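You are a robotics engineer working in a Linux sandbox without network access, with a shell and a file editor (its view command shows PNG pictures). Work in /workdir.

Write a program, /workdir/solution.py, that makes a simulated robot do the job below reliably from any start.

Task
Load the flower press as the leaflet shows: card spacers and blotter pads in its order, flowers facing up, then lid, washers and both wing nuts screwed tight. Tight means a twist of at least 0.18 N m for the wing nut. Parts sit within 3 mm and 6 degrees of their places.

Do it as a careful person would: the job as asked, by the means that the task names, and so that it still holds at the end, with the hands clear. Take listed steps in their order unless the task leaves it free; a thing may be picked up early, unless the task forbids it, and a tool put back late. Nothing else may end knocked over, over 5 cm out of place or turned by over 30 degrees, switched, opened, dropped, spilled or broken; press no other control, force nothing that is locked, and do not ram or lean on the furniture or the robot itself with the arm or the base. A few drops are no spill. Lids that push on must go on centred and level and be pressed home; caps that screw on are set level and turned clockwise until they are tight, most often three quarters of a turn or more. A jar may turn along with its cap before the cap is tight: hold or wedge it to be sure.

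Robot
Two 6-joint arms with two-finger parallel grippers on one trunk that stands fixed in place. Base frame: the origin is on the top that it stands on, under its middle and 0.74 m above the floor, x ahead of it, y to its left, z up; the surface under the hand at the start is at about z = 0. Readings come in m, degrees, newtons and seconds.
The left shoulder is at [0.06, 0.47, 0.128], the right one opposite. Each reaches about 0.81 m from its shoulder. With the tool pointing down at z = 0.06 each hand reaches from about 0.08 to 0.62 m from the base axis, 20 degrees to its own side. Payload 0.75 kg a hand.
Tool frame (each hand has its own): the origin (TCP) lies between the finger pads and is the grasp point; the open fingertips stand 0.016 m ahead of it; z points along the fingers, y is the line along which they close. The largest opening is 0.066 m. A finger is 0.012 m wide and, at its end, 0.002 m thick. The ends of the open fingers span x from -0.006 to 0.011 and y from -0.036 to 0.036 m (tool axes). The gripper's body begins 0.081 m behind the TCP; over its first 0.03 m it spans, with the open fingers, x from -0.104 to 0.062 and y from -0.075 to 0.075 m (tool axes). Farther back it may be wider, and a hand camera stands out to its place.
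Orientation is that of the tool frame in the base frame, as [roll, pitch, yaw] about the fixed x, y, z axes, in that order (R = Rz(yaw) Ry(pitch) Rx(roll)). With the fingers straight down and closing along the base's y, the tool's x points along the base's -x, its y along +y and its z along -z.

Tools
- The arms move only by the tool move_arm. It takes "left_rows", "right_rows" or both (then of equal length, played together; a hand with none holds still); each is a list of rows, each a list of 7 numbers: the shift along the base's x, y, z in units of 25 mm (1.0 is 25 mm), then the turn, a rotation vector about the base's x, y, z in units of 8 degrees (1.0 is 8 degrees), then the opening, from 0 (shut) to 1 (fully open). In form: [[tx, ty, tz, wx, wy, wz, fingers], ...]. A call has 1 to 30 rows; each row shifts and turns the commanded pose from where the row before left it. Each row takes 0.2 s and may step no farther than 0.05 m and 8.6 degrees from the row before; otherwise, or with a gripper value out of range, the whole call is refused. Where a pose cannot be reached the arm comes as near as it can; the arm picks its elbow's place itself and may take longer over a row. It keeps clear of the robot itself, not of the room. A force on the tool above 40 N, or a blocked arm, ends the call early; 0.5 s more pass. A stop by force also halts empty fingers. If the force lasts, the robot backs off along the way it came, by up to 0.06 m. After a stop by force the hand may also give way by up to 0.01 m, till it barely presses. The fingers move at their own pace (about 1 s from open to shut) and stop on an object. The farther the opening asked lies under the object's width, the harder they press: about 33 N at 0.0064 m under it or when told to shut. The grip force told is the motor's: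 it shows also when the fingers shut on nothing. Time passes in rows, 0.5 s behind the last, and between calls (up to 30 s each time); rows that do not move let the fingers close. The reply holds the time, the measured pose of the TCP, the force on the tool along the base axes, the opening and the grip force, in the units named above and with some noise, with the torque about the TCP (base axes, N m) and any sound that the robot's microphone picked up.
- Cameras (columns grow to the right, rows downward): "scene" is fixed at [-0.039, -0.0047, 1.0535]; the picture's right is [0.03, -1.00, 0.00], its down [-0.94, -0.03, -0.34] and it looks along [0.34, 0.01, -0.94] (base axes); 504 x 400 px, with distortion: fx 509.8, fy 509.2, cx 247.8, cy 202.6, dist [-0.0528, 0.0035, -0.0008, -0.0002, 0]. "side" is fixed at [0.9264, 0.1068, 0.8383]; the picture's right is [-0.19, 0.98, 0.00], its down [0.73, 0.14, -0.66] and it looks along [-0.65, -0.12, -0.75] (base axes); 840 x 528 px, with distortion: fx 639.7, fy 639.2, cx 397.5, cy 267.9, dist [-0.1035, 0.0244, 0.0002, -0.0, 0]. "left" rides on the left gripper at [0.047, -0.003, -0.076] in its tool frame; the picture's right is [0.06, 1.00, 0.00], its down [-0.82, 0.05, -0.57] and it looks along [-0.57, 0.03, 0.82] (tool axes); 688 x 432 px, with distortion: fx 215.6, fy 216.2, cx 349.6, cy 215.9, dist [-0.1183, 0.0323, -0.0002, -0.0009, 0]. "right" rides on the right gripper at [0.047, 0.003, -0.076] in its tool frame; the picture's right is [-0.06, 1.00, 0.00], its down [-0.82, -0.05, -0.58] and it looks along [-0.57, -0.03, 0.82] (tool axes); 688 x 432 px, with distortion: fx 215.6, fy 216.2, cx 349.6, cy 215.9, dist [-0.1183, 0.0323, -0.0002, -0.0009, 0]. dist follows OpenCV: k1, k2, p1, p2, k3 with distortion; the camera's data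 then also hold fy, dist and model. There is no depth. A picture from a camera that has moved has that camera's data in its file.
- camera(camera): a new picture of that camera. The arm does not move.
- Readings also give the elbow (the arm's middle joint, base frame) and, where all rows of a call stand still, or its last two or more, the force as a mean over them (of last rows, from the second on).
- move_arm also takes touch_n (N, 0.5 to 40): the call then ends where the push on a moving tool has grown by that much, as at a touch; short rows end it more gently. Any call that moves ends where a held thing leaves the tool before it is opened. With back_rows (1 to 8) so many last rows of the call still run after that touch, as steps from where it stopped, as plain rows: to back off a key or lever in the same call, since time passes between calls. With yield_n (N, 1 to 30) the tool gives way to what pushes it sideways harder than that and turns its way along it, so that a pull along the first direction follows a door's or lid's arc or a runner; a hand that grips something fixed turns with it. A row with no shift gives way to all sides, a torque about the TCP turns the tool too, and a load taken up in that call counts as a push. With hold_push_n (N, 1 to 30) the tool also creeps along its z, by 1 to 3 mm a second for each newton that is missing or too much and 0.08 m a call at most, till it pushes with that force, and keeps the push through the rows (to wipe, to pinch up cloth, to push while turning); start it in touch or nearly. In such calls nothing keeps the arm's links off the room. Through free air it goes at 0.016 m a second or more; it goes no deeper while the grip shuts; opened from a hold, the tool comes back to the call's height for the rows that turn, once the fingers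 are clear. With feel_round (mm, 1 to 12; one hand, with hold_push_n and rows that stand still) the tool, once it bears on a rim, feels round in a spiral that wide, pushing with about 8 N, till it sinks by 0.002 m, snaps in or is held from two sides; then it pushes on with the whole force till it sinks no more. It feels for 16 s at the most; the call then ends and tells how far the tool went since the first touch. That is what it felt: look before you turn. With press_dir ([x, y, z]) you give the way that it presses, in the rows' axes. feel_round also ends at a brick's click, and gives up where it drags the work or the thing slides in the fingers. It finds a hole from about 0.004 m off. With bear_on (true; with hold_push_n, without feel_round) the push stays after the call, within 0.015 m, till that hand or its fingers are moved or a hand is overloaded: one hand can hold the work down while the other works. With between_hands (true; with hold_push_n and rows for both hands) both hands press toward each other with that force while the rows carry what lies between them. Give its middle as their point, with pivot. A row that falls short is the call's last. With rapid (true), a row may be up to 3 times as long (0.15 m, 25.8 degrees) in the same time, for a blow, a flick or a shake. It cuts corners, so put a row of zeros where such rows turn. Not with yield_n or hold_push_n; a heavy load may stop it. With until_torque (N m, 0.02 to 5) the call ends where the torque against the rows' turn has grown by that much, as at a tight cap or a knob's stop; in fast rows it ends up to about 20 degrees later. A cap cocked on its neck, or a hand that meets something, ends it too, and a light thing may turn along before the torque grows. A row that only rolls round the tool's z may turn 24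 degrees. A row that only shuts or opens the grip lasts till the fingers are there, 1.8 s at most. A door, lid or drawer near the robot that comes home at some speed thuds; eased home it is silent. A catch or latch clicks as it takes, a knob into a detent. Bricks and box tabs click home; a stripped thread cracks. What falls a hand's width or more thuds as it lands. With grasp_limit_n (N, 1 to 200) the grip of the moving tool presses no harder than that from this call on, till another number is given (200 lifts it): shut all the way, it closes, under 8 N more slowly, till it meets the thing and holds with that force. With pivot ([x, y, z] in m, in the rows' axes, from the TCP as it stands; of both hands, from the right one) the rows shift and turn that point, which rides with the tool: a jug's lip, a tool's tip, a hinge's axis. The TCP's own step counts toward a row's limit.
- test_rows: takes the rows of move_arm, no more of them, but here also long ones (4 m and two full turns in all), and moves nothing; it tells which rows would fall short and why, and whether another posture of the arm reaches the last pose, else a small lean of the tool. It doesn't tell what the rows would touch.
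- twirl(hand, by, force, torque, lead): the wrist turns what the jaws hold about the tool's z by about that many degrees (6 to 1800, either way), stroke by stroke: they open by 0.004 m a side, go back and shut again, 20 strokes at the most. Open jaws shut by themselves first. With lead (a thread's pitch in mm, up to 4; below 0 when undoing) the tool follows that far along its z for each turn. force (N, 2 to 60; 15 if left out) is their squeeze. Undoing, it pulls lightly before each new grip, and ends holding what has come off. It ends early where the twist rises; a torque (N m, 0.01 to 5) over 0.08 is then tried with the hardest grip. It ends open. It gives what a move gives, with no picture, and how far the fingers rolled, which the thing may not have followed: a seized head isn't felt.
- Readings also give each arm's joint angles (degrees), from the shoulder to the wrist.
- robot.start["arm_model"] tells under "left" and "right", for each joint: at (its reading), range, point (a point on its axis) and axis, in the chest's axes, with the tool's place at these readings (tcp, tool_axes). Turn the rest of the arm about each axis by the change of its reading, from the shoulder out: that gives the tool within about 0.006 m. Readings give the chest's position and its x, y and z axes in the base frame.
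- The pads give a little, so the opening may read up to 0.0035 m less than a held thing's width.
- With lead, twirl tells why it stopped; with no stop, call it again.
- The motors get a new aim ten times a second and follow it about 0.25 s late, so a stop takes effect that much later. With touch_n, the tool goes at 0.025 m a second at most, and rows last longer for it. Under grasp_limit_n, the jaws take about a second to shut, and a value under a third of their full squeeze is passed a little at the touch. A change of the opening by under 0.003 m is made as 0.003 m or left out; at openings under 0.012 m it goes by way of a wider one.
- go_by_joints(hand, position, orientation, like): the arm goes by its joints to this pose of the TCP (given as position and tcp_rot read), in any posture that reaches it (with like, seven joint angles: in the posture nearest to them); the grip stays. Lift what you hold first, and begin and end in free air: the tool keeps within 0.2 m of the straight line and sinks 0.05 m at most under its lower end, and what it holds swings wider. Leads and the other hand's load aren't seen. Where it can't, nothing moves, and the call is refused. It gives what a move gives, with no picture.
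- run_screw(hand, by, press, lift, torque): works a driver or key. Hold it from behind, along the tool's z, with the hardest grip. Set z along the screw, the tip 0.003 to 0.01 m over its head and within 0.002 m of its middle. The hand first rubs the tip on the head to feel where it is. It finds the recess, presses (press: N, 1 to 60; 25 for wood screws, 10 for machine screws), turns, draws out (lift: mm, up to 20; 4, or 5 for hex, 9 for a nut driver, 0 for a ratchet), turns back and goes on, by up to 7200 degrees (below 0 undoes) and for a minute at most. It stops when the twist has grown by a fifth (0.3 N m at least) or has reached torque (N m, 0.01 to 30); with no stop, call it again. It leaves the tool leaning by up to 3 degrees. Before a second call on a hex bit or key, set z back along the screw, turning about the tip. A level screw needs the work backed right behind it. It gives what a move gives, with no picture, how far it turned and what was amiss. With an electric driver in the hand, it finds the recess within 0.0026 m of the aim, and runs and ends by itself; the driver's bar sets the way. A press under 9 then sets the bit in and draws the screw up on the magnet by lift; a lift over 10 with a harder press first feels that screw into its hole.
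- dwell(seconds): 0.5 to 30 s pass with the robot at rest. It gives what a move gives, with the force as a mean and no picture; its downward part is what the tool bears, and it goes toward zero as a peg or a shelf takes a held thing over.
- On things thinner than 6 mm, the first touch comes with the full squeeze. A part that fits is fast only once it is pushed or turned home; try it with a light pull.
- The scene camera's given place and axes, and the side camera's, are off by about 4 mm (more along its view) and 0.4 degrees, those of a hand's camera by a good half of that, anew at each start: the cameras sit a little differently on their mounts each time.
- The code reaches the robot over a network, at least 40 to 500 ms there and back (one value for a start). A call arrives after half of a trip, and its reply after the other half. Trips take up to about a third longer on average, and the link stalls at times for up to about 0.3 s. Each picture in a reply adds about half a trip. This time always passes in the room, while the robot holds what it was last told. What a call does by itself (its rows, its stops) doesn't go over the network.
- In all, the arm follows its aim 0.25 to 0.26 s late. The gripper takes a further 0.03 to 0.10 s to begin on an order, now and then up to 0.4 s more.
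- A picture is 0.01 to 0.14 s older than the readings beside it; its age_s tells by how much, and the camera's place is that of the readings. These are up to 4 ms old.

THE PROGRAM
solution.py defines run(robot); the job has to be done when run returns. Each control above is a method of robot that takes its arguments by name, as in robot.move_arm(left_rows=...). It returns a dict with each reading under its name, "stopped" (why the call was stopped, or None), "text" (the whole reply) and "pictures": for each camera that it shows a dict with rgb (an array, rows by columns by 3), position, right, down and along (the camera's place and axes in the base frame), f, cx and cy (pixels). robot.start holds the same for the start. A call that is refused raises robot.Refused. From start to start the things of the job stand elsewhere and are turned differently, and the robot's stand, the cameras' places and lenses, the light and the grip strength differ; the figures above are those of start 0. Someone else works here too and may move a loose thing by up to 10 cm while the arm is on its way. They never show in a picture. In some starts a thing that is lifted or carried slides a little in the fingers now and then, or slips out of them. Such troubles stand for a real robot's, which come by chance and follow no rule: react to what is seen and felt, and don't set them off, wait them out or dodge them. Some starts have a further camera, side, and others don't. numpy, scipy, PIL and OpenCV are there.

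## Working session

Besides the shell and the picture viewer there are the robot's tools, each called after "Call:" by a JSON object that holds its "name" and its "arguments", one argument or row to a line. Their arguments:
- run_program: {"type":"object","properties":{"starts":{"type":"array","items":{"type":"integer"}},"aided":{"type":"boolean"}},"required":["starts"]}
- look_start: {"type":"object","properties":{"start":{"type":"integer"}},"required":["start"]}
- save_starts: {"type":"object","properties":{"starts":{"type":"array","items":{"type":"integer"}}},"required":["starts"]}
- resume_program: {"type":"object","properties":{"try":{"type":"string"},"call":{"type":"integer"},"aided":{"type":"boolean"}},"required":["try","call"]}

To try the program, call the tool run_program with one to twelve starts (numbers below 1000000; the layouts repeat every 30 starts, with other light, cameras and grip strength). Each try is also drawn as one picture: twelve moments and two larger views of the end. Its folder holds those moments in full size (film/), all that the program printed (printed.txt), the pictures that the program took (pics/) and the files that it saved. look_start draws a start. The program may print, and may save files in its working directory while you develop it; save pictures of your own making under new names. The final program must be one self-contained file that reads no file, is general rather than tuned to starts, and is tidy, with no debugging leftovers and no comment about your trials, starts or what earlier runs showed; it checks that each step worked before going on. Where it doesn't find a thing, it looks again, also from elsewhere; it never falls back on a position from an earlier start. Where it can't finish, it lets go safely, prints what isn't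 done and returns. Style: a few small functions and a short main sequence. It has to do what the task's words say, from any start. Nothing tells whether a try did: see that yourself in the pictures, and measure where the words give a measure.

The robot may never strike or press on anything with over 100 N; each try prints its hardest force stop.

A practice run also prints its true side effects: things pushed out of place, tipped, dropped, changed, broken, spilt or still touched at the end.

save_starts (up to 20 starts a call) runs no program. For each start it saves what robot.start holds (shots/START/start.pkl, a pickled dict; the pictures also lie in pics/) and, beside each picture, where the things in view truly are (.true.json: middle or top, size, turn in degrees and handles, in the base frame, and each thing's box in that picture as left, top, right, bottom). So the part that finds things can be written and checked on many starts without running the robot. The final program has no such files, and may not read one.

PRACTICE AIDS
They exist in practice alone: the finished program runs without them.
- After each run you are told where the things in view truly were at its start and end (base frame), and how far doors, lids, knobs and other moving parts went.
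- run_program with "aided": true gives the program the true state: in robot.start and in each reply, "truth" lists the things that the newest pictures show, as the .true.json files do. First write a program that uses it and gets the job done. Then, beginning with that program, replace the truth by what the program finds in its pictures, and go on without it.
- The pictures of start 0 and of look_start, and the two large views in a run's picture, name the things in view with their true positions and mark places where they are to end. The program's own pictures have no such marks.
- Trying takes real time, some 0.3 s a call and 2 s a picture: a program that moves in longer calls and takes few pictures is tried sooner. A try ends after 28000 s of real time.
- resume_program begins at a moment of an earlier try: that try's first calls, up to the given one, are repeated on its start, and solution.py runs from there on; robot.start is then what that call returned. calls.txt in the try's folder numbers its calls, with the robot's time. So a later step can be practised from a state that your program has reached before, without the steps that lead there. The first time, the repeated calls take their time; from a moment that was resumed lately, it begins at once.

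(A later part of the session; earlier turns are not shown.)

```bash
cd /workdir && cp -r src src_bak_ctx9 && for r in runs/034_*; do echo == $r; grep -E "SETBACK|SOUND|STOP" $r/log.txt | grep -v "torque grew" | cut -c1-170; done; cat src/c_see.py
```

```text
== runs/034_start332
== runs/034_start337
[436 767] STOP move_arm stopped in row 28 (right hand): the held thing left the tool; the commanded pose is now the measured one
[436 767] SOUND thud
[436 767] SETBACK fasten_nut (-1,) stopped in row 28 (right hand): the held thing left the tool
[590 1130] STOP move_arm stopped in row 14 (left hand): the held thing left the tool; the commanded pose is now the measured one
== runs/034_start339
[112 174] STOP move_arm stopped in row 4 (right hand): the held thing left the tool; the commanded pose is now the measured one
[112 174] SETBACK stack_plate ('card',) stopped in row 4 (right hand): the held thing left the tool
== runs/034_start340
== runs/034_start345
[604 1201] SETBACK fasten_nut (-1,) the wing nut is not where it was
== runs/034_start346
== runs/034_start347
== runs/034_start351
== runs/034_start352
[354 505] SETBACK stack_plate ('green',) the green blotter pad does not go over the studs
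[551 812] SETBACK fasten_nut (1,) the wing nut cannot be made out
== runs/034_start355
[440 680] SETBACK fasten_nut (-1,) the right hand cannot reach [ 0.15 -0.04  0.04]
[599 1046] STOP move_arm stopped in row 6 (left hand): the held thing left the tool; the commanded pose is now the measured one
== runs/034_start357
== runs/034_start358
[260 450] STOP move_arm stopped in row 6 (right hand): the held thing left the tool; the commanded pose is now the measured one
[260 450] SETBACK stack_plate ('card',) stopped in row 6 (right hand): the held thing left the tool
[463 806] SETBACK fasten_nut (-1,) the right hand cannot reach [0.17 0.01 0.04]
[464 807] SETBACK fasten_nut (-1,) the right hand cannot reach [0.17 0.01 0.02]
[632 1224] SETBACK fasten_nut (1,) the left hand cannot reach [0.15 0.07 0.04]
[633 1225] SETBACK fasten_nut (1,) the left hand cannot reach [0.15 0.07 0.02]
[660 1284] STOP move_arm stopped in row 4 (left hand): the held thing left the tool; the commanded pose is now the measured one
[660 1284] SETBACK fasten_nut (1,) stopped in row 4 (left hand): the held thing left the tool

# ---------------------------------------------------------------- pictures

def camera_pose(picture):
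    axes = np.array([picture["right"], picture["down"], picture["along"]]).T
    return pose(picture["position"], Rotation.from_matrix(axes).as_matrix())


def disc(radius):
    return cv2.getStructuringElement(cv2.MORPH_ELLIPSE, (2 * radius + 1,) * 2)


def log_colour(rgb):
    c = np.log(np.asarray(rgb, np.float32) + 2)
    return np.stack([c[..., 0] - c[..., 1], c[..., 2] - c[..., 1], c[..., 1]], -1)


def linear_colour(hue, brightness):
    return np.exp(np.array([hue[0], 0, hue[1]]) + brightness)


def unlike(colour, name, weight):
    """How far each colour is from the one of this name; weight is that of the brightness."""
    plain, pale, brightness = PALETTE[name]
    hue, paling = colour[..., :2] - plain, np.subtract(pale, plain)
    hue = hue - np.clip(hue @ paling / (paling @ paling), 0, 1)[..., None] * paling
    return np.sqrt((hue ** 2).sum(-1) + (weight * (colour[..., 2] - brightness)) ** 2)


class View:
    """A picture with its lens and the camera's pose."""

    def __init__(self, picture, arm):
        self.image = picture["rgb"].astype(np.float32)
        self.size = np.array(self.image.shape[1::-1])
        self.focal = np.array([picture["f"], picture.get("fy", picture["f"])])
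        self.middle = np.array([picture["cx"], picture["cy"]])
        self.distortion = np.array(picture.get("dist", np.zeros(5)), float)
        self.arm, self.q, self.pose = arm, arm.q, arm.camera()
        smooth = cv2.GaussianBlur(self.image, (0, 0), 0.8)
        self.colour, self.exposure = log_colour(smooth), smooth / np.maximum(smooth.max((0, 1)), 220)
        self.board = self.commonest_grey() if arm.grey is None else self.board_colour(arm.grey)
        self.colour -= self.board
        self.fingers = self.finger_mask()
        self.hidden = cv2.dilate(self.fingers, disc(4))
        self.seen, self.in_hand = {}, None

    def commonest_grey(self):
        """The board's colour to this camera: that of most of the work area, as far as the fingers leave it free."""
        x, y = np.meshgrid(np.arange(0.24, 0.47, 0.005), np.arange(-0.35, 0.35, 0.005))
        pixels = self.pixels(np.dstack([x, y, 0 * x]))
        c = self.sample(self.colour, pixels)[np.all((pixels > 0) & (pixels < self.size * [1, 0.39] - 1), -1)]
        c = c[np.abs(c[:, 1] - c[:, 0]) < 0.55]
        alike = np.all(np.abs(c[:, None] - c) < [0.03, 0.03, 0.2], -1)
        return np.median(c[alike[alike.sum(1).argmax()]], axis=0)

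    def board_colour(self, grey):
        """The board's colour in this picture, in which the hand may shade it."""
        c = self.colour[::3, ::3].reshape(-1, 3)
        c = c[np.all(np.abs(c - grey) < [0.04, 0.04, 0.4], -1)]
        return np.r_[grey[:2], np.median(c[:, 2])] if len(c) > 1000 else grey

    def finger_mask(self):
        """The black regions that reach into the picture from its lower part."""
        bright = cv2.GaussianBlur(self.image.max(2), (0, 0), 1.2)
        limit = 0.52 * np.exp(self.board[2])
        dark = cv2.morphologyEx((bright < limit).astype(np.uint8), cv2.MORPH_OPEN, disc(2))
        dark[:int(0.33 * self.size[1])] = 0
        labels = cv2.connectedComponents(dark)[1]
        return (np.isin(labels, labels[-1]) & (labels > 0)).astype(np.uint8)

    def lens(self, points):
        """Pixels of points given in the camera's frame."""
        u = np.clip(points[..., :2] / np.maximum(points[..., 2:], 1e-3), -5, 5)
        x, y = u[..., :1], u[..., 1:]
        r2 = x * x + y * y
        k1, k2, p1, p2, k3 = self.distortion
        skew = np.concatenate([2 * p1 * x * y + p2 * (r2 + 2 * x * x), p1 * (r2 + 2 * y * y) + 2 * p2 * x * y], -1)
        return (u * (1 + r2 * (k1 + r2 * (k2 + r2 * k3))) + skew) * self.focal + self.middle

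    def pixels(self, points):
        return self.lens(carry(inverse(self.pose), points))

    def rays(self, pixels):
        K = np.array([[self.focal[0], 0, self.middle[0]], [0, self.focal[1], self.middle[1]], [0, 0, 1]])
        u = cv2.undistortPointsIter(np.array(pixels, float).reshape(-1, 1, 2), K, self.distortion,
                                    None, None, (3, 40, 1e-8)).reshape(-1, 2)
        return unit(np.c_[u, np.ones(len(u))]) @ self.pose[:3, :3].T

    @staticmethod
    def sample(layer, pixels, outside=0):
        pixels = pixels.astype(np.float32)
        return cv2.remap(layer, pixels[..., 0], pixels[..., 1], cv2.INTER_LINEAR, borderValue=outside)

    def hide(self, points):
        """Mark what lies behind these points' hull as hidden."""
        mask = np.zeros_like(self.hidden)
        outline = cv2.convexHull(np.clip(self.pixels(points), -3000, 3000).astype(np.int32))
        self.hidden = self.hidden | cv2.dilate(cv2.fillConvexPoly(mask, outline, 1), disc(5))

    def from_above(self, height, step=0.0015):
        """The plane at this height as a map: its points, their colours, and which are in sight."""
        x, y = np.meshgrid(np.arange(0.02, 0.64, step), np.arange(-0.58, 0.58, step), indexing="ij")
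        points = np.stack([x, y, np.full_like(x, height)], -1)
        pixels = self.pixels(points)
        steep = unit(self.pose[:3, 3] - points)[..., 2] > 0.5
        return points, self.sample(self.colour, pixels), steep & (self.sample(self.hidden, pixels, 1) == 0)


def classify(colour):
    """The name in PALETTE nearest to each colour."""
    return np.array(list(PALETTE))[np.argmin([unlike(colour, name, 0.3) for name in PALETTE], axis=0)]


class Part:
    """A flat part. Its frame lies in the middle of its top face, with y along its length."""

    def __init__(self, kind, where, height=None, anchor=None):
        self.kind, self.pose, self.height, self.anchor = kind, where, height, anchor
        self.thickness, self.width = thickness(kind), 2 * WASHER_RADIUS if kind == "washer" else PLATE_SIZE[0]
        self.colour = {"lid": "wood", "base": "wood", "washer": "white"}.get(kind, kind)
        if kind == "washer":
            edges = [self.circle(0, WASHER_RADIUS, 1, 36), self.circle(0, WASHER_BORE, -1, 12)]
        else:
            edges = [self.rectangle(*PLATE_SIZE)]
        if kind not in ("washer", "base"):
            edges += [self.circle(y, HOLE_RADIUS, -1, 12) for y in (-HOLE_AT, HOLE_AT)]
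        self.points, self.normals = (np.concatenate(e) for e in zip(*edges))

    @staticmethod
    def rectangle(width, length):
        points, normals, spacing = [], [], 0.008
        for sign in (-1, 1):
            for y in np.arange(spacing / 2, length, spacing) - length / 2:
                points.append([sign * width / 2, y, 0])
                normals.append(sign * X)
            for x in np.linspace(-0.42, 0.42, 9) * width:
                points.append([x, sign * length / 2, 0])
                normals.append(sign * Y)
        return np.array(points), np.array(normals)

    @staticmethod
    def circle(y, radius, outward, count):
        angles = np.arange(count) * 2 * np.pi / count
        ring = np.c_[np.cos(angles), np.sin(angles), np.zeros(count)]
        return radius * ring + y * Y, outward * ring


class Sighting:
    """A part's pose in the camera's frame, fitted to the edges near a first guess."""

    FLOOR = np.diag(np.r_[[1e-4] * 3, [1e-3] * 3] ** 2)

    def __init__(self, view, part, guess, spread, reaches=(8, 5, 3, 2)):
        self.part, self.relative, self.matched, self.in_sight = part, guess, 0.0, 0.0
        change, prior = np.zeros(7), np.r_[spread, 0.25] ** -2.0
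        for reach in reaches:
            found = self.seek(view, reach)
            if found is None:
                return
            for _ in range(4):
                errors, slopes = self.errors(view, *found[:3])
                errors = errors + change[6]
                weights = found[3] / (1 + (errors / (0.2 * reach)) ** 2) / 0.35 ** 2
                H = slopes.T @ (slopes * weights[:, None]) + np.diag(prior)
                change -= np.linalg.solve(H, slopes.T @ (weights * errors) + change * prior)
                self.relative = guess @ twist(change[:6])
        told = 3 if part.kind == "washer" else 6
        H = np.linalg.inv(np.linalg.inv(H)[:told, :told]) - np.diag(prior[:told])
        H = np.pad(H, (0, 6 - told))
        self.information = np.linalg.solve(np.eye(6) + H @ self.FLOOR, H)
        self.matched = self.judge(view, errors, found[3])

    def seek(self, view, reach):
        """The edge points in sight, the pixels where they are found, the normals there, and weights."""
        part, relative = self.part, self.relative
        points, normals = carry(relative, part.points), part.normals @ relative[:3, :3].T
        pixels = view.lens(points)
        along = unit(view.lens(points + 1e-4 * np.cross(relative[:3, 2], normals)) - pixels)
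        across = np.c_[along[:, 1], -along[:, 0]]
        across *= np.sign(((view.lens(points + 1e-4 * normals) - pixels) * across).sum(1))[:, None]
        steps = np.arange(-reach - 1.5, reach + 1.51, 0.5)
        lines = pixels[:, None] + steps[:, None] * across[:, None]
        steep = -unit(points) @ relative[:3, 2] > 0.4
        clear = (view.sample(view.hidden, lines, 1).max(1) == 0) & (points[:, 2] > 0.03) & steep
        self.clear, self.in_sight = clear, clear.mean()
        if clear.sum() < 10:
            return None
        profile = view.sample(view.image, lines[clear]) / linear_colour(view.board[:2], view.board[2])
        foreign = np.linalg.norm(profile - linear_colour(*PALETTE[part.colour][::2]), axis=2)
        fall = np.linalg.norm(profile[:, 1:-3] - profile[:, 3:-1], axis=2)
        steps = steps[2:-2]
        score = fall * (foreign[:, 4:] > foreign[:, :-4]) * (1 - 0.3 * (steps / reach) ** 2)
        best = np.clip(score.argmax(1), 1, len(steps) - 2)
        a, b, c = (fall[np.arange(len(best)), best + i] for i in (-1, 0, 1))
        offset = steps[best] + 0.5 * np.clip(0.5 * (a - c) / np.minimum(a - 2 * b + c, -1e-6), -1, 1)
        wall = ((view.lens(points - part.thickness * relative[:3, 2]) - pixels) * across).sum(1)[clear]
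        self.sharp = wall < 0.3
        weights = (score.max(1) > 0.06) * np.where(self.sharp, 1, 0.03)
        return part.points[clear], pixels[clear] + offset[:, None] * across[clear], across[clear], weights

    def errors(self, view, points, pixels, across):
        """The edges' distances (pixels) from the model, with their slopes for a twist and for blur."""
        points = carry(self.relative, points)
        here = view.lens(points)
        slopes = np.stack([((view.lens(points + 1e-5 * e) - here) * across).sum(1) / 1e-5 for e in np.eye(3)], 1)
        slopes = np.c_[slopes, np.cross(points, slopes)] @ adjoint(self.relative)
        return ((here - pixels) * across).sum(1), np.c_[slopes, np.ones(len(points))]

    def judge(self, view, errors, weights):
        """The least of the shares that match: of the colour, the edges along it and those across it."""
        part = self.part
        inner = carry(self.relative, part.points - 0.003 * part.normals)[self.clear]
        colours = view.sample(view.colour, view.lens(inner)[None])[0]
        shares = [np.mean(unlike(colours, part.colour, 0.17) < 0.15), 3 * self.in_sight]
        matches = (np.abs(errors) < 0.8) & (weights > 0)
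        for axis in (0, 1):
            these = self.sharp & (np.abs(part.normals[self.clear, axis]) > 0.7)
            shares.append(matches[these].sum() / max(these.sum(), 6))
        self.shares = shares
        return min(shares)


class StudSighting(Sighting):
    """The studs' middle lines, as they stand out from what is behind them."""

    def seek(self, view, reach):
        found, steps = [], np.arange(-0.008, 0.00801, 0.00025)
        for side in self.part.bare:
            axis = np.array([[0, side * HOLE_AT, z] for z in np.arange(-0.001, -self.part.thickness, -0.001)])
            points = carry(self.relative, axis)
            sideways = np.cross(self.relative[:3, 2], unit(points[0]))
            slant, sideways = np.linalg.norm(sideways), unit(sideways)
            lines = view.lens(points[:, None] + steps[:, None] * sideways)
            strip = view.sample(view.colour, lines) * [1, 1, 0.35]
            sides = strip[:, :7].mean(1), strip[:, -7:].mean(1)
            clear = view.sample(view.hidden, lines, 1).max(1) == 0
            clear &= (np.linalg.norm(sides[0] - sides[1], axis=1) < 0.07) & (points[:, 2] > 0.03)
            clear &= (axis[:, 2] + self.part.thickness) * slant > 0.0035
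            if clear.sum() < 4 or np.linalg.norm(points[0]) > 0.22:
                continue
            apart = np.linalg.norm(strip - (sides[0] + sides[1])[:, None] / 2, axis=2)[clear]
            cover = np.clip(apart / (0.8 * np.median(apart[:, np.abs(steps) < 0.003], axis=1)[:, None] + 0.02), 0, 1)
            profile = cover.mean(0)
            boxes = np.convolve(profile - 0.5, np.ones(25), "same") * (np.abs(steps) < 0.003)
            inside = np.abs(steps - steps[boxes.argmax()]) < 0.0026
            near = np.abs(steps - steps[boxes.argmax()]) < 0.0045
            if profile[inside].mean() > 0.75 and profile[~near].mean() < 0.3:
                mass = np.clip((profile - 0.25) / 0.4, 0, 1) * near
                middle = np.flatnonzero(clear)[clear.sum() // 2]
                pixel = view.lens(points[middle] + steps @ mass / mass.sum() * sideways)
                along = unit(view.lens(points[middle] + 1e-4 * self.relative[:3, 2]) - view.lens(points[middle]))
                found.append((axis[middle], pixel, [along[1], -along[0]], 1.0))
        return [np.array(column) for column in zip(*found)] or None

    def judge(self, view, errors, weights):
        return 1.0


def wooden_kind(view, T):
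    """The lid bears a print, the base none; None if too little of the plate is in sight."""
    x, y = np.meshgrid(np.arange(-0.018, 0.018, 0.0015), np.arange(-0.06, 0.06, 0.0015))
    pixels = view.pixels(carry(T, np.dstack([x, y, 0 * x])))
    visible = view.sample(view.hidden, pixels, 1) == 0
    printed = (view.sample(view.colour, pixels)[..., 0] < -0.1) & visible
    return "lid" if printed.mean() > 0.04 else "base" if visible.mean() > 0.65 else None


def plate_guesses(view, corners):
    """Poses in the camera's frame of a plate that shows these corners, given as points on their rays."""
    rays = carry(inverse(view.pose), corners)
    outline = np.array([[1, 1, 0], [-1, 1, 0], [-1, -1, 0], [1, -1, 0]]) * np.r_[PLATE_SIZE, 0] / 2
    if np.cross(corners[1] - corners[0], corners[2] - corners[1])[2] < 0:
        rays = rays[::-1]
    if np.linalg.norm(corners[1] - corners[0]) > np.linalg.norm(corners[2] - corners[1]):
        rays = np.roll(rays, 1, 0)
    _, turns, shifts, _ = cv2.solvePnPGeneric(outline, rays[:, :2] / rays[:, 2:], np.eye(3), None,
                                              flags=cv2.SOLVEPNP_IPPE)
    return [twist(np.r_[shift.ravel(), rotation.ravel()]) for rotation, shift in zip(turns, shifts)]


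def find_parts(view):
    """For each patch of a part's colour, guesses at what lies there: (kind, pose of the top face)."""
    step, patches = 0.0015, []
    points, colour, visible = view.from_above(BASE_TOP, step)
    names = classify(colour)
    names[~visible | (colour[..., 2] < -0.6)] = "board"
    for name in ("card", "pink", "blue", "yellow", "green", "wood", "white"):
        mask = names == name if name != "white" else np.isin(names, ("white", "table")) & (colour[..., 2] > 0.25)
        mask = cv2.morphologyEx(mask.astype(np.uint8), cv2.MORPH_OPEN, disc(1))
        if name != "white":
            cv2.drawContours(mask, cv2.findContours(mask, cv2.RETR_EXTERNAL, cv2.CHAIN_APPROX_SIMPLE)[0], -1, 1, -1)
        mask = cv2.morphologyEx(cv2.morphologyEx(mask, cv2.MORPH_CLOSE, disc(3)), cv2.MORPH_OPEN, disc(4))
        for contour in cv2.findContours(mask, cv2.RETR_EXTERNAL, cv2.CHAIN_APPROX_NONE)[0]:
            box = cv2.boxPoints(cv2.minAreaRect(contour))[:, ::-1] * step + points[0, 0, :2]
            short, long = sorted([box[1] - box[0], box[2] - box[1]], key=np.linalg.norm)
            width, length = np.linalg.norm(short), np.linalg.norm(long)
            inside = cv2.drawContours(np.zeros_like(mask), [contour], -1, 1, -1)
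            middle = np.r_[box.mean(0), BASE_TOP]
            if name == "white":
                around = (cv2.dilate(inside, disc(9)) > cv2.dilate(inside, disc(4))) & visible
                backed = (colour[around][:, 2] < 0.25) | (names[around] == "wood")
                if 0.016 < width and length < 0.046 and backed.sum() > 0.4 * around.sum():
                    patches.append([("washer", pose(raised(view, middle, top))) for top in (BASE_TOP, STUD_TOP - 0.01)])
            elif 0.022 < width < 0.11 and 0.11 < length < 0.3:
                kinds = ["lid", "base"] if name == "wood" else [name]
                guesses = [(kind, T) for kind in kinds for T in level_guesses(view, kind, middle, short, long)]
                hull = cv2.approxPolyN(cv2.convexHull(contour), 4, ensure_convex=True).reshape(-1, 2)
                if len(hull) == 4:
                    corners = np.c_[hull[:, ::-1] * step + points[0, 0, :2], np.full(4, BASE_TOP)]
                    guesses += [(kinds[0], view.pose @ T) for T in plate_guesses(view, corners)]
                patches.append(guesses)
    return patches


def raised(view, point, height):
    """The point at this height that the camera sees in the same direction."""
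    eye = view.pose[:3, 3]
    return eye + (point - eye) * (height - eye[2]) / (point[2] - eye[2])


def level_guesses(view, kind, middle, short, long):
    """Poses of a plate on the rack that shares the middle or a corner with a patch."""
    spare = [(np.linalg.norm(side) - size) / 2 for side, size in zip((short, long), PLATE_SIZE)]
    shifts = [[0.0] if abs(s) < 0.004 else [-s, s] for s in spare]
    places = [middle + np.r_[a * unit(short) + b * unit(long), 0] for a in shifts[0] for b in shifts[1]]
    return [pose(raised(view, place, stored_height(kind))) @ turn(Z, wrap(heading(long) - 90, 180)) for place in places]
```

```bash
cd /workdir && cat src/d_world.py src/e_plates.py
```

```text
# ---------------------------------------------------------------- the world

def apart(part, other):
    return np.linalg.norm(part.pose[:2, 3] - other.pose[:2, 3])


def sight_patch(view, guesses):
    """The first of the guesses that the edges bear out."""
    spread = np.r_[0.006, 0.006, 0.012, 0.07, 0.1, 0.06]
    for kind, T in guesses:
        if T[0, 0] < 0:
            T = T @ turn(Z, 180)
        seen = Sighting(view, Part(kind, T, stored_height(kind)), inverse(view.pose) @ T, spread, (8, 5, 3, 2, 2))
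        if seen.matched > 0.82:
            seen.part.pose = view.pose @ seen.relative
            if kind not in ("lid", "base") or wooden_kind(view, seen.part.pose) == kind:
                return seen


class World:
    """The parts' places and the arms' calibration, adjusted together to all sightings."""

    JITTER = np.r_[[2e-4] * 3, [6e-4] * 3]
    PLAY = np.array([7e-4, 7e-4, 0.008])

    def __init__(self, robot):
        self.robot = robot
        self.arms = [Arm(robot, "left"), Arm(robot, "right")]
        self.marks = []     # each part in each place where it has been seen
        self.present = []   # those that are still there and not covered
        self.stack = []     # what has been put on the studs
        self.nuts = []      # the places of loose wing nuts
        self.fastened = []  # the sides whose stud bears a nut
        self.tightened = []  # those whose nut is tight
        self.aim, self.mishaps = None, []  # the arm and place of the latest pick, and of those that went wrong
        self.studs, self.shots, self.busy = None, [], self.arms[0]
        self.middle = np.array([0.31, 0.0, 0.0])
        self.adjust(1)
        for arm in self.arms:
            arm.grey = View(robot.start["pictures"][arm.name], arm).board

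    def arm(self, side):
        return self.arms[side < 0]

    def stud(self, side):
        return carry(self.studs.pose, [0, side * HOLE_AT, 0])

    def of_kind(self, kind):
        return [part for part in self.present if part.kind == kind]

    def loose(self, kind):
        return [part for part in self.of_kind(kind) if part not in self.stack]

    def top(self):
        """The height of the uppermost plate on the studs."""
        return max(part.height for part in self.stack if part.kind != "washer")

    def failures(self, place, arm=None):
        """How often a pick from this place has gone wrong, so that the next one can be another."""
        return sum(arm in (None, by) and np.linalg.norm(where[:2] - place[:2]) < 0.015 for by, where in self.mishaps)

    def add(self, part):
        self.marks.append(part)
        self.present.append(part)
        self.covariance = block_diag(self.covariance, np.diag(np.r_[[0.0015] * 3, [0.01] * 3] ** 2))
        return part

    def forget(self, part):
        self.present = [other for other in self.present if other is not part]

    def renew_studs(self, covered):
        """The base has play in its holders, so the studs are measured anew after each touch."""
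        anchor = self.studs or self.stack[0]
        self.forget(self.studs)
        self.studs = self.add(Part("studs", at_height(anchor.pose, STUD_TOP), STUD_TOP, anchor))
        self.studs.thickness = STUD_TOP - covered
        self.studs.bare = [side for side in (-1, 1) if side not in self.fastened]
        for i, part in enumerate(self.stack):
            if part in self.present and part.kind != "base":
                self.forget(part)
                anchor = None if part.kind == "washer" else self.studs
                self.stack[i] = self.add(Part(part.kind, part.pose, part.height, anchor))

    def columns(self, thing):
        """Where an arm's or a part's values lie among all unknowns."""
        size = len(Arm.SIGMA)
        if thing in self.arms:
            return size * self.arms.index(thing) + np.arange(size)
        return 2 * size + 6 * self.marks.index(thing) + np.arange(6)

    def slopes(self, arm, camera, moves, part):
        """How the part's pose in the camera changes with the unknowns, and with a jitter of the camera."""
        A = np.zeros((6, 2 * len(Arm.SIGMA) + 6 * len(self.marks)))
        back = -adjoint(inverse(part.pose))
        A[:, self.columns(arm)], A[:, self.columns(part)] = back @ moves, np.eye(6)
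        return A, back @ adjoint(camera)

    def priors(self):
        """Normal equations for what is known beforehand: small errors, level parts, their heights."""
        sigma = np.r_[np.tile(Arm.SIGMA, 2), np.tile([0.05] * 3 + [0.3] * 3, len(self.marks))]
        H, g = np.diag(sigma ** -2.0), np.zeros(len(sigma))
        for arm in self.arms:
            g[self.columns(arm)] = arm.calibration / Arm.SIGMA ** 2
        for part in self.marks:
            if part.height is not None:
                up, at = part.pose[2, :3], self.columns(part)
                A = np.zeros((3, 6))
                A[0, :3], A[1:, 3:] = up, np.cross(np.eye(3), up)[:2]
                scale = np.array([3e-4, 4e-3, 4e-3])
                errors = np.r_[min(part.pose[2, 3] - np.atleast_1d(part.height), key=abs), up[:2]] / scale
                A, weight = A / scale[:, None], 1 / (1 + errors @ errors / 30)
                H[np.ix_(at, at)] += weight * A.T @ A
                g[at] += weight * A.T @ errors
            if part.anchor:
                at = np.r_[self.columns(part), self.columns(part.anchor)]
                A = np.hstack([np.eye(6), -np.eye(6)])[[0, 1, 5]] / self.PLAY[:, None]
                H[np.ix_(at, at)] += A.T @ A
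                g[at] += A.T @ (untwist(inverse(part.anchor.pose) @ part.pose)[[0, 1, 5]] / self.PLAY)
        return H, g

    def adjust(self, rounds=2):
        """Least squares over all pictures so far."""
        for _ in range(rounds):
            H, g = self.priors()
            for arm, q, sightings in self.shots:
                camera, moves = arm.camera(q), arm.camera_slopes(q)
                own, cross, pull = np.diag(self.JITTER ** -2.0), np.zeros((6, len(g))), np.zeros(6)
                for seen in sightings:
                    A, B = self.slopes(arm, camera, moves, seen.part)
                    error = untwist(inverse(camera @ seen.relative) @ seen.part.pose)
                    W = seen.information / (1 + seen.misfit / 30)
                    at = np.flatnonzero(A.any(0))
                    H[np.ix_(at, at)] += A[:, at].T @ W @ A[:, at]
                    g += A.T @ (W @ error)
                    own, cross, pull = own + B.T @ W @ B, cross + B.T @ W @ A, pull + B.T @ W @ error
                    seen.last = A, B, error
                H -= cross.T @ np.linalg.solve(own, cross)
                g -= cross.T @ np.linalg.solve(own, pull)
                for seen in sightings:
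                    seen.last += (own, cross, pull)
            self.covariance = np.linalg.inv(H)
            step = -self.covariance @ g
            for arm in self.arms:
                arm.calibration = arm.calibration + step[self.columns(arm)]
            for part in self.marks:
                part.pose = part.pose @ twist(step[self.columns(part)])
            for seen in (seen for shot in self.shots for seen in shot[2]):
                A, B, error, own, cross, pull = seen.last
                error = error + A @ step - B @ np.linalg.solve(own, pull + cross @ step)
                seen.misfit, seen.last = error @ seen.information @ error, None

    def doubt(self, view, part):
        """The covariance of the part's pose in this view."""
        A, B = self.slopes(view.arm, view.pose, view.arm.camera_slopes(view.q), part)
        return A @ self.covariance @ A.T + (B * self.JITTER ** 2) @ B.T

    def surprise(self, view, seen, part):
        """How ill a sighting fits the part's known place, as a chi-square."""
        error, H = untwist(inverse(view.pose @ seen.relative) @ part.pose), seen.information
        return error @ np.linalg.solve(np.eye(6) + H @ self.doubt(view, part), H @ error)

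    def take_in(self, view, sightings):
        """Add sightings to the newest shot and adjust everything."""
        for seen in sightings:
            seen.misfit = 0.0
            view.seen[seen.part] = seen
        if sightings:
            self.shots[-1][2].extend(sightings)
            self.adjust()
            view.pose = view.arm.camera(view.q)

    def track(self, view):
        """Sight the known parts where they are expected."""
        sightings = []
        for part in self.present:
            if part not in view.seen:
                doubt = np.sqrt(np.diag(self.doubt(view, part)))
                spread = doubt + np.r_[[0.001] * 3, [0.005] * 3]
                reaches = (8, 5, 3, 2) if doubt[:2].max() > 0.001 else (4, 2, 2)
                guess = inverse(view.pose) @ part.pose
                if part.kind == "studs":
                    seen = StudSighting(view, part, guess, spread, (8,))
                else:
                    seen = Sighting(view, part, guess, spread, reaches)
                if seen.matched > 0.7 and self.surprise(view, seen, part) < 60:
                    sightings.append(seen)
        self.take_in(view, sightings)

    def discover(self, view):
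        """Sight the parts wherever they lie; one of a kind goes first, for it cannot be mistaken."""
        candidates = [sight_patch(view, guesses) for guesses in find_parts(view)]
        for seen in sorted(filter(None, candidates), key=lambda s: STOCK[s.part.kind]):
            new = seen.part
            new.pose = view.pose @ seen.relative
            twins = [part for part in [*view.seen, *self.stack] if part.kind == new.kind and apart(part, new) < 0.015]
            if self.stack:
                new.height = np.array([0, BOARD_TOP, RACK_TOP, RACK_TOP + 0.004, self.top()]) + new.thickness
                twins = [part for part in twins if part in view.seen or new.pose[2, 3] < part.pose[2, 3] + 0.005]
            if twins or (new.kind == "base" and self.stack):
                continue
            near = 0.12 if STOCK[new.kind] == 1 else 0.025
            known = [part for part in self.loose(new.kind) if part not in view.seen and apart(part, new) < near]
            fitting = min(known, key=lambda part: self.surprise(view, seen, part), default=None)
            if fitting and self.surprise(view, seen, fitting) < 150:
                seen.part = fitting
            else:
                self.make_room(view, new)
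                self.add(new)
            self.take_in(view, [seen])

    def make_room(self, view, new):
        """Forget the part that the new one must be, if it was moved."""
        known = [part for part in self.loose(new.kind) if part not in view.seen]
        nearest = min(known, key=lambda part: apart(part, new), default=None)
        if nearest and (STOCK[new.kind] == 1 or apart(nearest, new) < 0.03):
            self.forget(nearest)

    def look(self, arm, search=False):
        """Take a picture with this arm's camera and learn from it."""
        arm.rest()
        view = View(self.robot.camera(camera=arm.name)["pictures"][arm.name], arm)
        self.shots.append((arm, arm.q, []))
        if arm.held:
            view.in_hand = arm.held.measure(view)
        if search:
            self.discover(view)
        self.track(view)
        return view

# ---------------------------------------------------------------- getting about and finding things

def travel(arm, goal, **options):
    """Go to goal by way of a height that clears the studs."""
    T, way = arm.tool(), []
    if np.linalg.norm(T[:2, 3] - goal[:2, 3]) > 0.02 or np.linalg.norm(gap(goal, T)[3:]) > 0.3:
        way = [at_height(P, TRAVEL) for P in (T, goal) if P[2, 3] < TRAVEL - 0.005]
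    arm.go(*way, goal, **options)


def park(arm):
    """Lift the hand and take it over its own side of the board."""
    travel(arm, downward([0.27, 0.36 * arm.side, 0.20], 45 * arm.side, 10), speed=0.22)


def take_turn(world, arm):
    """Get the other hand out of the way."""
    world.busy, other = arm, world.arm(-arm.side)
    if other.tool()[1, 3] * other.side < 0.28:
        park(other)


def visit(world, arm, lookout):
    """Take the hand to a lookout; whether it is within reach."""
    x, y, z, yaw, tilt = lookout
    T = downward(world.middle + [x, y * arm.side, z], yaw * arm.side, tilt)
    if not arm.reaches(T):
        return False
    take_turn(world, arm)
    travel(arm, T, speed=0.22, opening=FULL_OPENING)
    return True


def survey(world, arm, lookout):
    if visit(world, arm, lookout):
        world.look(arm, search=True)
        for base in world.of_kind("base"):
            world.middle = base.pose[:3, 3] * [1, 1, 0]


def find(world, kind):
    """The loose parts of this kind; both hands look for those that are missing."""
    arms = world.busy, world.arm(-world.busy.side)
    wanted = STOCK[kind] - sum(part.kind == kind for part in world.stack)
    for lookouts, enough in ((LOOKOUTS, wanted), (MORE_LOOKOUTS, 1)):
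        for arm, lookout in product(arms, lookouts):
            if len(world.loose(kind)) < enough:
                survey(world, arm, lookout)
    if not world.loose(kind):
        raise Failed(f"no {NAMES[kind]} is to be seen")
    return world.loose(kind)


def confirm(world, arm, part):
    """Look whether the part is where it is taken to be."""
    view = world.look(arm)
    if part not in view.seen:
        world.discover(view)
    if part not in view.seen:
        world.forget(part)
        raise Failed(f"the {NAMES[part.kind]} is not where it should be")


def find_press(world):
    """Look over the whole board from several places, which also calibrates the arms."""
    for arm in world.arms:
        arm.resync()
    for arm, lookout in product(world.arms, LOOKOUTS):
        survey(world, arm, lookout)
    world.stack = find(world, "base")[:1]
    world.renew_studs(BASE_TOP)


# ---------------------------------------------------------------- taking plates and washers

class Held:
    """A part between the fingers, with its pose in the camera's frame."""

    def __init__(self, arm, part):
        self.arm, self.part, self.origin = arm, Part(part.kind, None), arm.tool()
        self.relative, self.bottom = inverse(arm.camera()) @ part.pose, -part.thickness

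    def frame(self):
        return self.arm.mount() @ self.relative

    def pose(self):
        return self.arm.camera() @ self.relative

    def measure(self, view):
        """Find the part anew, also if it has slid or swung; whether it was found."""
        spread = np.r_[[0.003] * 3, [0.08, 0.03, 0.03]]
        best = None
        for slide, swing in product((0, -0.007, 0.007), (0, -0.15, 0.15)):
            seen = Sighting(view, self.part, self.relative @ twist([0, slide, 0, swing, 0, 0]), spread, (10, 6, 3, 2, 2))
            if seen.matched > (best.matched + 0.05 if best else 0.35):
                best = seen
                if best.matched > 0.9:
                    break
        if best:
            log("held", self.part.kind, "%.2f" % best.matched, untwist(inverse(self.relative) @ best.relative) * 1e3)
            self.relative = best.relative
        corners = np.r_[self.part.points, self.part.points - self.part.thickness * Z]
        view.hide(carry(view.pose @ self.relative, corners))
        return best is not None


def check_hold(world, arm):
    """Measure the thing in the fingers; it has to be there."""
    if arm.width < EMPTY or not world.look(arm).in_hand:
        raise Failed(f"the {arm.name} hand has lost its hold")


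def flat_grasps(arm, part):
    """Tool poses on a plate or a washer, best first."""
    middle = carry(part.pose, [0, 0, 0.002 - part.thickness])
    if part.kind == "washer":
        depths, places, tilts = (0.005, 0.003, 0.0005), (0,), (15, 25, 35, 5)
        yaws = arm.side * np.array([90, 110, 45, 0, -45, -90])
    else:
        depths, places, tilts = (0.007, 0.003, 0.0005), (0.008, -0.01, 0.025, -0.025), (20, 26, 32, 12)
        yaws = wrap(heading(part.pose[:3, 0]), 180) + arm.side * np.array([90, -90])
    for depth, along, yaw, tilt in product(depths, places, yaws, tilts):
        T = downward(middle, yaw, tilt)
        yield shifted(T, along * unit(T[:3, 0] * [1, 1, 0])) @ inverse(pad(depth))


def flat_plans(world, arms, part, target):
    """An arm, its grasp and its opening, such that it can take the part and bring it to target."""
    blocks = obstacles(world, world.nuts, part)
    for arm, spare in product(arms, (0.018, 0.008)):
        points = hand_points(part.width + spare)
        for T in flat_grasps(arm, part):
            end = target @ inverse(part.pose) @ T
            if part.kind == "washer":
                end = facing(end, 90 * arm.side)
            if clear(blocks, T, points) and arm.reaches(T, at_height(T, TRAVEL + 0.005), at_height(end, TRAVEL)):
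                yield arm, inverse(part.pose) @ T, part.width + spare


def pick(world, arms, part, target):
    """Take a plate or a washer where it lies; the arm that holds it."""
    world.aim = None, part.pose[:3, 3]
    plans = list(islice(flat_plans(world, arms, part, target), world.failures(part.pose[:3, 3]) + 1))
    if not plans:
        world.forget(part)
        raise Failed(f"there is no room to grasp the {NAMES[part.kind]}")
    arm, grasp, opening = plans[-1]
    log("grasp", part.kind, arm.name, "yaw", heading((part.pose @ grasp)[:3, 1]) - 90, "lean", 180 - slant(part.pose @ grasp), part.pose[:3, 3] * 1e3, opening)
    take_turn(world, arm)
    travel(arm, shifted(part.pose @ grasp, 0.05 * Z), opening=opening)
    confirm(world, arm, part)
    arm.go(shifted(part.pose @ grasp, 0.014 * Z), speed=0.08)
    confirm(world, arm, part)
    arm.settle(part.pose @ grasp, within=(0.0015, 0.001, 1.0))
    arm.grip(0.0)
    log("gripped", part.kind, arm.width, arm.squeeze, gap(part.pose @ grasp, arm.tool()) * 1e3)
    world.forget(part)
    if abs(arm.width - part.width) > 0.006:
        raise Failed(f"the fingers have missed the {NAMES[part.kind]}")
    arm.held = (HeldWasher if part.kind == "washer" else Held)(arm, part)
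    arm.go(shifted(arm.tool(), 0.02 * Z), speed=0.06, learn=0)
    return arm


def let_go(arm, opening, height=TRAVEL):
    arm.held = None
    arm.grip(opening)
    arm.go(shifted(arm.tool(), 0.012 * Z), at_height(arm.tool(), height), speed=0.1, learn=0)


# ---------------------------------------------------------------- stacking plates

def thread(world, arm, place):
    """Lower the held plate over the studs to place(), the pose that its top face is to have."""
    held = arm.held

    def over_studs(rise):
        return at_height(place(), STUD_TOP + rise + held.part.thickness)

    for _ in range(4):
        travel(arm, shifted(over_studs(0.02), [-0.055, 0.02 * arm.side, 0]) @ inverse(held.frame()))
        check_hold(world, arm)
        arm.go(over_studs(0.015) @ inverse(held.frame()), speed=0.08)
        check_hold(world, arm)
        arm.go(over_studs(0.009) @ inverse(held.frame()), speed=0.05)
        arm.settle(over_studs(0.003), held.frame(), within=(0.0007, 0.0018, 0.5), tries=8)
        log("aligned", gap(over_studs(0.003), held.pose()) * 1e3)
        arm.go(over_studs(-0.007) @ inverse(held.frame()), speed=0.025, learn=0)
        check_hold(world, arm)
        log("entered", gap(over_studs(-0.007), held.pose()) * 1e3)
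        if carry(held.pose(), held.part.points)[:, 2].max() - held.part.thickness < STUD_TOP - 0.003:
            arm.go(shifted(place(), 0.007 * Z) @ inverse(held.frame()), speed=0.05, learn=0)
            return
        world.renew_studs(world.top())
    raise Failed(f"the {NAMES[held.part.kind]} does not go over the studs")


def sits_at(part, T):
    return np.linalg.norm(part.pose[:3, 3] - T[:3, 3]) < 0.003 and slant(part.pose) < 4


def stack_plate(world, kind):
    """Put a plate of this kind on the studs: one that lies on others, else one on the busy hand's side."""
    height = world.top() + thickness(kind)

    def place():
        return pose([*world.studs.pose[:2, 3], height]) @ turn(Z, heading(world.studs.pose[:3, 0]))

    def urgency(part):
        place = part.pose[:3, 3]
        return -(world.failures(place) // 2), place[2] > stored_height(kind) + 0.002, place[1] * world.busy.side

    part = max(find(world, kind), key=urgency)
    if not sits_at(part, place()):
        arm = pick(world, sorted(world.arms, key=lambda arm: arm.distance(part.pose[:3, 3])), part, place())
        thread(world, arm, place)
        let_go(arm, FULL_OPENING)
        world.forget(world.stack[-1])
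        world.renew_studs(height)
        part = world.add(Part(kind, place(), height, world.studs))
        confirm(world, arm, part)
    log("placed", kind, gap(part.pose, place()) * 1e3)
    part.height = height
    world.stack.append(part)
```

```bash
cd /workdir && cat src/e_room.py src/f_nutsee.py src/g_washers.py
```

```text
# ---------------------------------------------------------------- room for the hand

def board_pose(world):
    return world.stack[0].pose @ pose(BOARD_AHEAD * X)


def ground(world, point):
    """The height of the stack, the board or the table, whichever is under the point."""
    for T, size, top in ((world.studs.pose, PLATE_SIZE, world.top()), (board_pose(world), BOARD_SIZE, BOARD_TOP)):
        if np.all(np.abs(carry(inverse(T), point)[:2]) < np.array(size) / 2):
            return top
    return 0.0


def obstacles(world, nuts, wanted=None):
    """What stands on the table, as rounded blocks: pose, half width and length, radius, height."""
    board, press = board_pose(world), world.studs.pose
    blocks = [(pose(), (2, 2), 0, 0.0), (board, np.array(BOARD_SIZE) / 2, 0, BOARD_TOP),
              (press, np.array(PLATE_SIZE) / 2, 0.001, world.top()), (pose(), (0, 0), 0.045, 1.0)]
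    for side in (-1, 1):
        blocks += [(board @ pose(side * y * Y), (BOARD_SIZE[0] / 2, 0.004), 0, RACK_TOP) for y in RAILS_AT]
        blocks += [(board @ pose([0.08, side * 0.044, 0]), (0.072, 0.004), 0, RACK_TOP)]
        blocks += [(board @ pose([0.03, side * 0.147, 0]), (0, 0), 0.008, RACK_TOP)]
        blocks += [(press @ pose(side * 0.082 * Y), (0.034, 0.012), 0, RACK_TOP + 0.002)]
        radius, rise = (0.017, 0.01) if side in world.fastened else (0.004, 0)
        blocks += [(pose(world.stud(side)), (0, 0), radius, STUD_TOP + rise)]
    for part in world.present:
        if part.kind in NAMES and part not in (wanted, *world.stack):
            half = (0, 0) if part.kind == "washer" else np.array(PLATE_SIZE) / 2
            blocks += [(part.pose, half, WASHER_RADIUS * (part.kind == "washer"), part.pose[2, 3])]
    for arm in world.arms:
        blocks += [(pose(arm.points[0]), (0, 0), 0.055, 0.2), (pose(arm.points[0]), (0, 0), 0.095, 0.025)]
    return blocks + [(pose(place), (0, 0), 0.017, place[2] + 0.008) for place in nuts]


@cache
def hand_points(opening):
    """Points on the fingers, the gripper's body and its camera."""
    fingers = [[PAD_MIDDLE + a * (0.0055 + 0.3 * d), b * min(opening / 2 + c * (0.002 + 0.45 * d), 0.075), FINGERTIP - d]
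               for d in np.arange(0, 0.1, 0.004) for a in (-1, 0, 1) for b in (-1, 1) for c in (0, 1)]
    body = [[x, y, z] for x in np.linspace(-0.104, 0.062, 17) for y in np.linspace(-0.075, 0.075, 16)
            for z in (-0.081, -0.111)]
    camera = [[x, y, z] for x, z in ((0.045, -0.07), (0.066, -0.062), (0.073, -0.072), (0.08, -0.083))
              for y in np.linspace(-0.022, 0.022, 5)]
    return np.array(fingers + body + camera)


def clear(blocks, T, points):
    """Whether the hand's points keep off the blocks; the fingertips alone may touch a top."""
    margins = 0.06 * (FINGERTIP - points[:, 2])
    points = carry(T, points)
    for where, half, radius, top in blocks:
        beside = np.linalg.norm(np.maximum(np.abs(carry(inverse(where), points)[:, :2]) - half, 0), axis=1)
        if np.any((beside < radius + margins + 0.002) & (points[:, 2] < top + margins - 0.0015)):
            return False
    return True

# ---------------------------------------------------------------- wing nuts in pictures

def nut_pieces():
    """The corners of the hub and of both wings. The frame lies in the hub's base, x along the wings."""
    hub = np.vstack([Part.circle(0, radius, 1, 14)[0] + height * Z for radius, height in HUB])
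    wing = np.array([[x, y, z] for x, z in WING for y in (-WING_HALF, WING_HALF)])
    return [hub, wing, wing * [-1, 1, 1]]


NUT_PIECES = nut_pieces()
NUT_POINTS = np.vstack(NUT_PIECES)


def brass(view):
    """How surely each pixel shows brass, which pales where it is bright."""
    red, blue, _ = np.moveaxis(view.colour, -1, 0)
    least_red = np.where(view.exposure[..., 0] > 0.85, -0.06, 0.16)
    return np.clip((-blue - 1.2 * red - 0.28) / 0.2, 0, 1) * (red > least_red)


def glare(view):
    """The pixels that are too bright to have a colour, as on a wing that mirrors a lamp."""
    return cv2.dilate((view.exposure[..., 1] > 0.92).astype(np.uint8), disc(1))


class Silhouette:
    """The brass in a picture round a place, to be compared with a nut's outline. Glare may be either."""

    def __init__(self, view, place, radius=28):
        self.view = view
        self.scale = view.focal[0] / np.linalg.norm(view.pose[:3, 3] - place) * 0.001
        millimetres = np.stack(np.meshgrid(*[np.arange(-radius, radius + 1)] * 2), -1)
        self.grid = np.float32(view.pixels(place) + self.scale * millimetres)
        seen = view.sample(cv2.GaussianBlur(brass(view), (0, 0), 0.4 * self.scale), self.grid)
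        seen = cv2.morphologyEx(seen, cv2.MORPH_CLOSE, disc(1))
        solid = binary_fill_holes(seen > 0.5)
        seen[cv2.erode(solid.astype(np.uint8), disc(1)) > 0] = 1
        in_sight = (view.sample(view.hidden, self.grid, 1) == 0) & (np.linalg.norm(millimetres, axis=2) < radius)
        self.glaring = in_sight & ~solid & (cv2.dilate(view.sample(glare(view), self.grid), disc(1)) > 0)
        self.known = in_sight & ~self.glaring
        self.seen = seen * self.known

    def drawn(self, T, blur=0.35):
        """How far a nut at T covers each pixel."""
        distance = np.inf
        for piece in NUT_PIECES:
            hull = cv2.convexHull(self.view.pixels(carry(T, piece)).astype(np.float32))[:, 0]
            normals = unit((np.roll(hull, -1, 0) - hull)[:, ::-1] * np.float32([1, -1]))
            beyond = normals @ self.grid.reshape(-1, 2).T - (hull * normals).sum(1, keepdims=True)
            distance = np.minimum(distance, beyond.max(0))
        return 0.5 - 0.5 * np.tanh(distance.reshape(self.seen.shape) / (2 * blur * self.scale))

    def overlap(self, T):
        """The share of the outline and the brass that they have in common."""
        drawn = self.drawn(T)
        both, either = np.minimum(drawn, self.seen).sum(), np.maximum(drawn, self.seen)[self.known].sum()
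        shining = min(drawn[self.glaring].sum(), 2 * both)
        return (both + shining) / max(either + shining, 30)

    def aligned(self, T, reach=11):
        """The nut, shifted level to where its outline covers the most brass and the least else."""
        evidence = np.pad(np.float32(2 * self.seen - self.known), reach)
        best = cv2.minMaxLoc(cv2.matchTemplate(evidence, np.float32(self.drawn(T)), cv2.TM_CCORR))[3]
        view, middle = self.view, carry(T, NUT_MIDDLE)
        ray = view.rays(view.pixels(middle) + self.scale * (np.array(best) - reach))[0]
        return shifted(T, raised(view, view.pose[:3, 3] + ray, middle[2]) - middle)


def fit_nut(silhouettes, guess, spread, level=None, axes=np.eye(3)):
    """The nut's pose near guess; spread tells how far its middle may shift and turn along the axes."""
    middle = pose(carry(guess, NUT_MIDDLE), axes)

    def moved(x):
        T = middle @ twist(x * spread) @ inverse(middle) @ guess
        return T if level is None else shifted(T, (level + x[2] * spread[2] - carry(T, NUT_POINTS)[:, 2].min()) * Z)

    def errors(x, blur):
        return np.concatenate([x] + [(s.drawn(moved(x), blur) - s.seen)[s.known] for s in silhouettes])

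    x = np.zeros(6)
    for blur in (1.0, 0.35):
        x = least_squares(lambda y: errors(y - 10, blur), x + 10, diff_step=0.003, max_nfev=8, xtol=1e-3).x - 10
    return moved(x), np.mean([s.overlap(moved(x)) for s in silhouettes])


def resting_nut(place, yaw, tilt, roll):
    """A nut with its middle over place, lying on the level of place."""
    T = turn(Z, yaw) @ turn(X, tilt) @ turn(Z, roll)
    lowest = carry(T, NUT_POINTS)[:, 2].min()
    return shifted(T, place - np.r_[carry(T, NUT_MIDDLE)[:2], lowest])


def press_corners(world, height):
    """The corners of the stack at this height."""
    x, y = np.array(PLATE_SIZE) / 2 + 0.001
    return carry(at_height(world.studs.pose, height), [[x, y, 0], [-x, y, 0], [-x, -y, 0], [x, -y, 0]])


def hide_kit(world, view, sides):
    """Hide what might pass for brass: the pads, the sides of the stack, the nuts on these sides' studs."""
    before, top = view.hidden, press_corners(world, world.top())
    view.hide(np.r_[top, press_corners(world, BOARD_TOP)])
    lid = cv2.fillConvexPoly(np.zeros_like(before), np.clip(view.pixels(top), -3000, 3000).astype(np.int32), 1)
    view.hidden = np.where(lid, before, view.hidden)
    for part in world.present:
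        if part not in world.stack and part.kind not in ("studs", "washer"):
            view.hide(carry(part.pose, part.points))
    for side in sides:
        view.hide(Part.circle(0, 0.017, 1, 12)[0] + world.stud(side) + 0.005 * Z)


def brass_spots(world, view):
    """The places of brass patches that may be nuts, with the patches' areas, the largest last."""
    eye, spots = view.pose[:3, 3], []
    near = disc(round(0.004 * view.focal[0] / eye[2]))
    mask = cv2.morphologyEx(((brass(view) > 0.5) & (view.hidden == 0)).astype(np.uint8), cv2.MORPH_CLOSE, near)
    _, labels, stats, middles = cv2.connectedComponentsWithStats(mask)
    glaring = np.unique(labels[cv2.dilate(glare(view), near) > 0])
    for label in range(1, len(stats)):
        ray, right, down = view.rays(middles[label] + [[0, 0], [1, 0], [0, 1]])
        for level in (world.top(), BOARD_TOP, 0.0):
            distance = (level + 0.007 - eye[2]) / min(ray[2], -0.01)
            place = eye + distance * ray
            if ground(world, place) >= level:
                break
        area = stats[label, 4] * np.linalg.norm(np.cross(right - ray, down - ray)) * distance ** 2
        in_reach = -0.3 < place[0] - world.middle[0] < 0.2 and abs(place[1]) < 0.6 and ray[2] < -0.5
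        if in_reach and (3e-5 if label in glaring else 1e-4) < area < 9e-4 and ground(world, place) < level + 0.02:
            spots.append((place, area))
    return sorted(spots, key=lambda spot: spot[1])


def locate_nut(world, views, place, known=None):
    """The pose of the nut that best explains the brass round place, and its overlap in each view."""
    place = np.r_[place[:2], ground(world, place)]
    for view in views if place[2] < world.top() else ():
        view.hide(press_corners(world, world.top()))
    silhouettes = [Silhouette(view, place + 0.007 * Z) for view in views]
    clearest = max(silhouettes, key=lambda silhouette: silhouette.seen.sum())
    spread = np.array([0.004, 0.004, 0.0003, 0.05, 0.05, 0.3])

    def search(rests, first):
        guesses = [clearest.aligned(resting_nut(place, yaw, *rest)) for rest in rests for yaw in range(0, 360, 20)]
        guesses = first + sorted(guesses, key=lambda T: -sum(s.overlap(T) for s in silhouettes))
        return max((fit_nut(silhouettes, T, spread, place[2]) for T in guesses[:4]), key=lambda found: found[1])

    nut, fit = search(NUT_RESTS, [] if known is None else [known])
    if fit < 0.72:
        propped, propped_fit = search(NUT_PROPPED, [])
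        nut = propped if propped_fit > fit + 0.08 else nut
    if slant(nut) < 12:
        upright = resting_nut(np.r_[carry(nut, NUT_MIDDLE)[:2], place[2]], heading(nut[:3, 0]), 0, 0)
        nut = fit_nut(silhouettes, upright, spread * [1, 1, 1, 0.05, 0.05, 1], place[2])[0]
    return nut, np.array([silhouette.overlap(nut) for silhouette in silhouettes])

# ---------------------------------------------------------------- washers

class HeldWasher(Held):
    """A washer between the fingers, which shade it so that only its outline tells."""

    def measure(self, view):
        part, eye = self.part, inverse(self.relative)[:3, 3]
        walled = ((eye - part.points) * part.normals).sum(1) > 0
        outline = part.points - np.outer(walled, part.thickness * Z)
        steps = np.arange(-0.005, 0.005, 0.0002)
        shifts = np.array([[x, y, 0] for x in steps for y in steps])
        inner, outer = (view.lens(carry(self.relative, shifts[:, None] + outline + offset * part.normals))
                        for offset in (-0.0005, 0.0005))
        change = (view.sample(view.colour, inner) - view.sample(view.colour, outer)) * [1, 1, 0.4]
        contrast = np.sqrt(np.linalg.norm(change, axis=2).clip(0, 0.4)).mean(1)
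        log("held washer", contrast.max(), np.median(contrast), shifts[contrast.argmax()] * 1e3)
        self.relative = self.relative @ pose(shifts[contrast.argmax()])
        view.hide(carry(view.pose @ self.relative, outline))
        return True


def set_on_stud(world, arm, side, attitude, depth):
    """Bring the held washer or nut down on a stud till it has sunk by depth; attitude() turns the tool."""
    held = arm.held

    def goal(rise):
        T = pose(rotation=attitude()[:3, :3])
        return shifted(T, world.stud(side) + rise * Z - carry(T @ held.frame(), held.bottom * Z))

    def error():
        return world.stud(side) - carry(held.pose(), held.bottom * Z)

    travel(arm, shifted(goal(0.015), -0.025 * unit(attitude()[:3, 0] * [1, 1, 0])))
    check_hold(world, arm)
    arm.go(goal(0.012), speed=0.05)
    check_hold(world, arm)
    hover, touch = goal(0.003), goal(-depth - 0.002)
    for _ in range(5):
        arm.peck(hover)
        log("hover", error() * 1e3)
        if np.linalg.norm(error()[:2]) < 0.0007 and abs(error()[2] + 0.003) < 0.002:
            break
    arm.go(touch, speed=0.012, learn=0)
    for attempt in range(12):
        log("peck", error() * 1e3, arm.force)
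        if error()[2] > depth - 0.0015 and np.linalg.norm(error()[:2]) < 0.0018:
            return
        offset = 0.0008 * (attempt > 1) * np.array([np.cos(2.4 * attempt), np.sin(2.4 * attempt), 0])
        arm.peck(shifted(touch, offset), rise=depth + 0.007, touching=True)
    raise Failed("the stud is not to be hit")


def press_home(arm, place):
    """Push a washer that hangs on its stud down with a fingertip on either side."""
    T = downward(place + (FINGERTIP + 0.001) * Z, 90 * arm.side) @ pose(-PAD_MIDDLE * X)
    arm.go(shifted(T, 0.022 * Z), opening=0.013, speed=0.08)
    arm.settle(shifted(T, 0.022 * Z))
    arm.go(T, speed=0.02, learn=0)
    let_go(arm, 0.04)


def stack_washer(world, side):
    """Put a washer on the stud at this side."""
    height = world.top() + THICKNESS["washer"]

    def place():
        return at_height(pose(world.stud(side)), height)

    def level():
        tip = twist(np.r_[0, 0, 0, np.cross(arm.held.pose()[:3, 2], Z)])
        return facing(tip @ arm.tool(), 90 * arm.side)

    part = min(find(world, "washer"), key=lambda part: np.linalg.norm(part.pose[:3, 3] - place()[:3, 3]))
    if not sits_at(part, place()):
        arm = pick(world, [world.arm(side), world.arm(-side)], part, place())
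        set_on_stud(world, arm, side, level, 0.004)
        arm.go(shifted(arm.tool(), (height + 0.005 - arm.held.pose()[2, 3]) * Z), speed=0.02, learn=0)
        let_go(arm, 0.04)
        world.renew_studs(height)
        part = world.add(Part("washer", place(), height))
        if part not in world.look(arm).seen:
            press_home(arm, place()[:3, 3])
            confirm(world, arm, part)
    log("placed washer", gap(part.pose, place()) * 1e3)
    world.stack.append(part)
```

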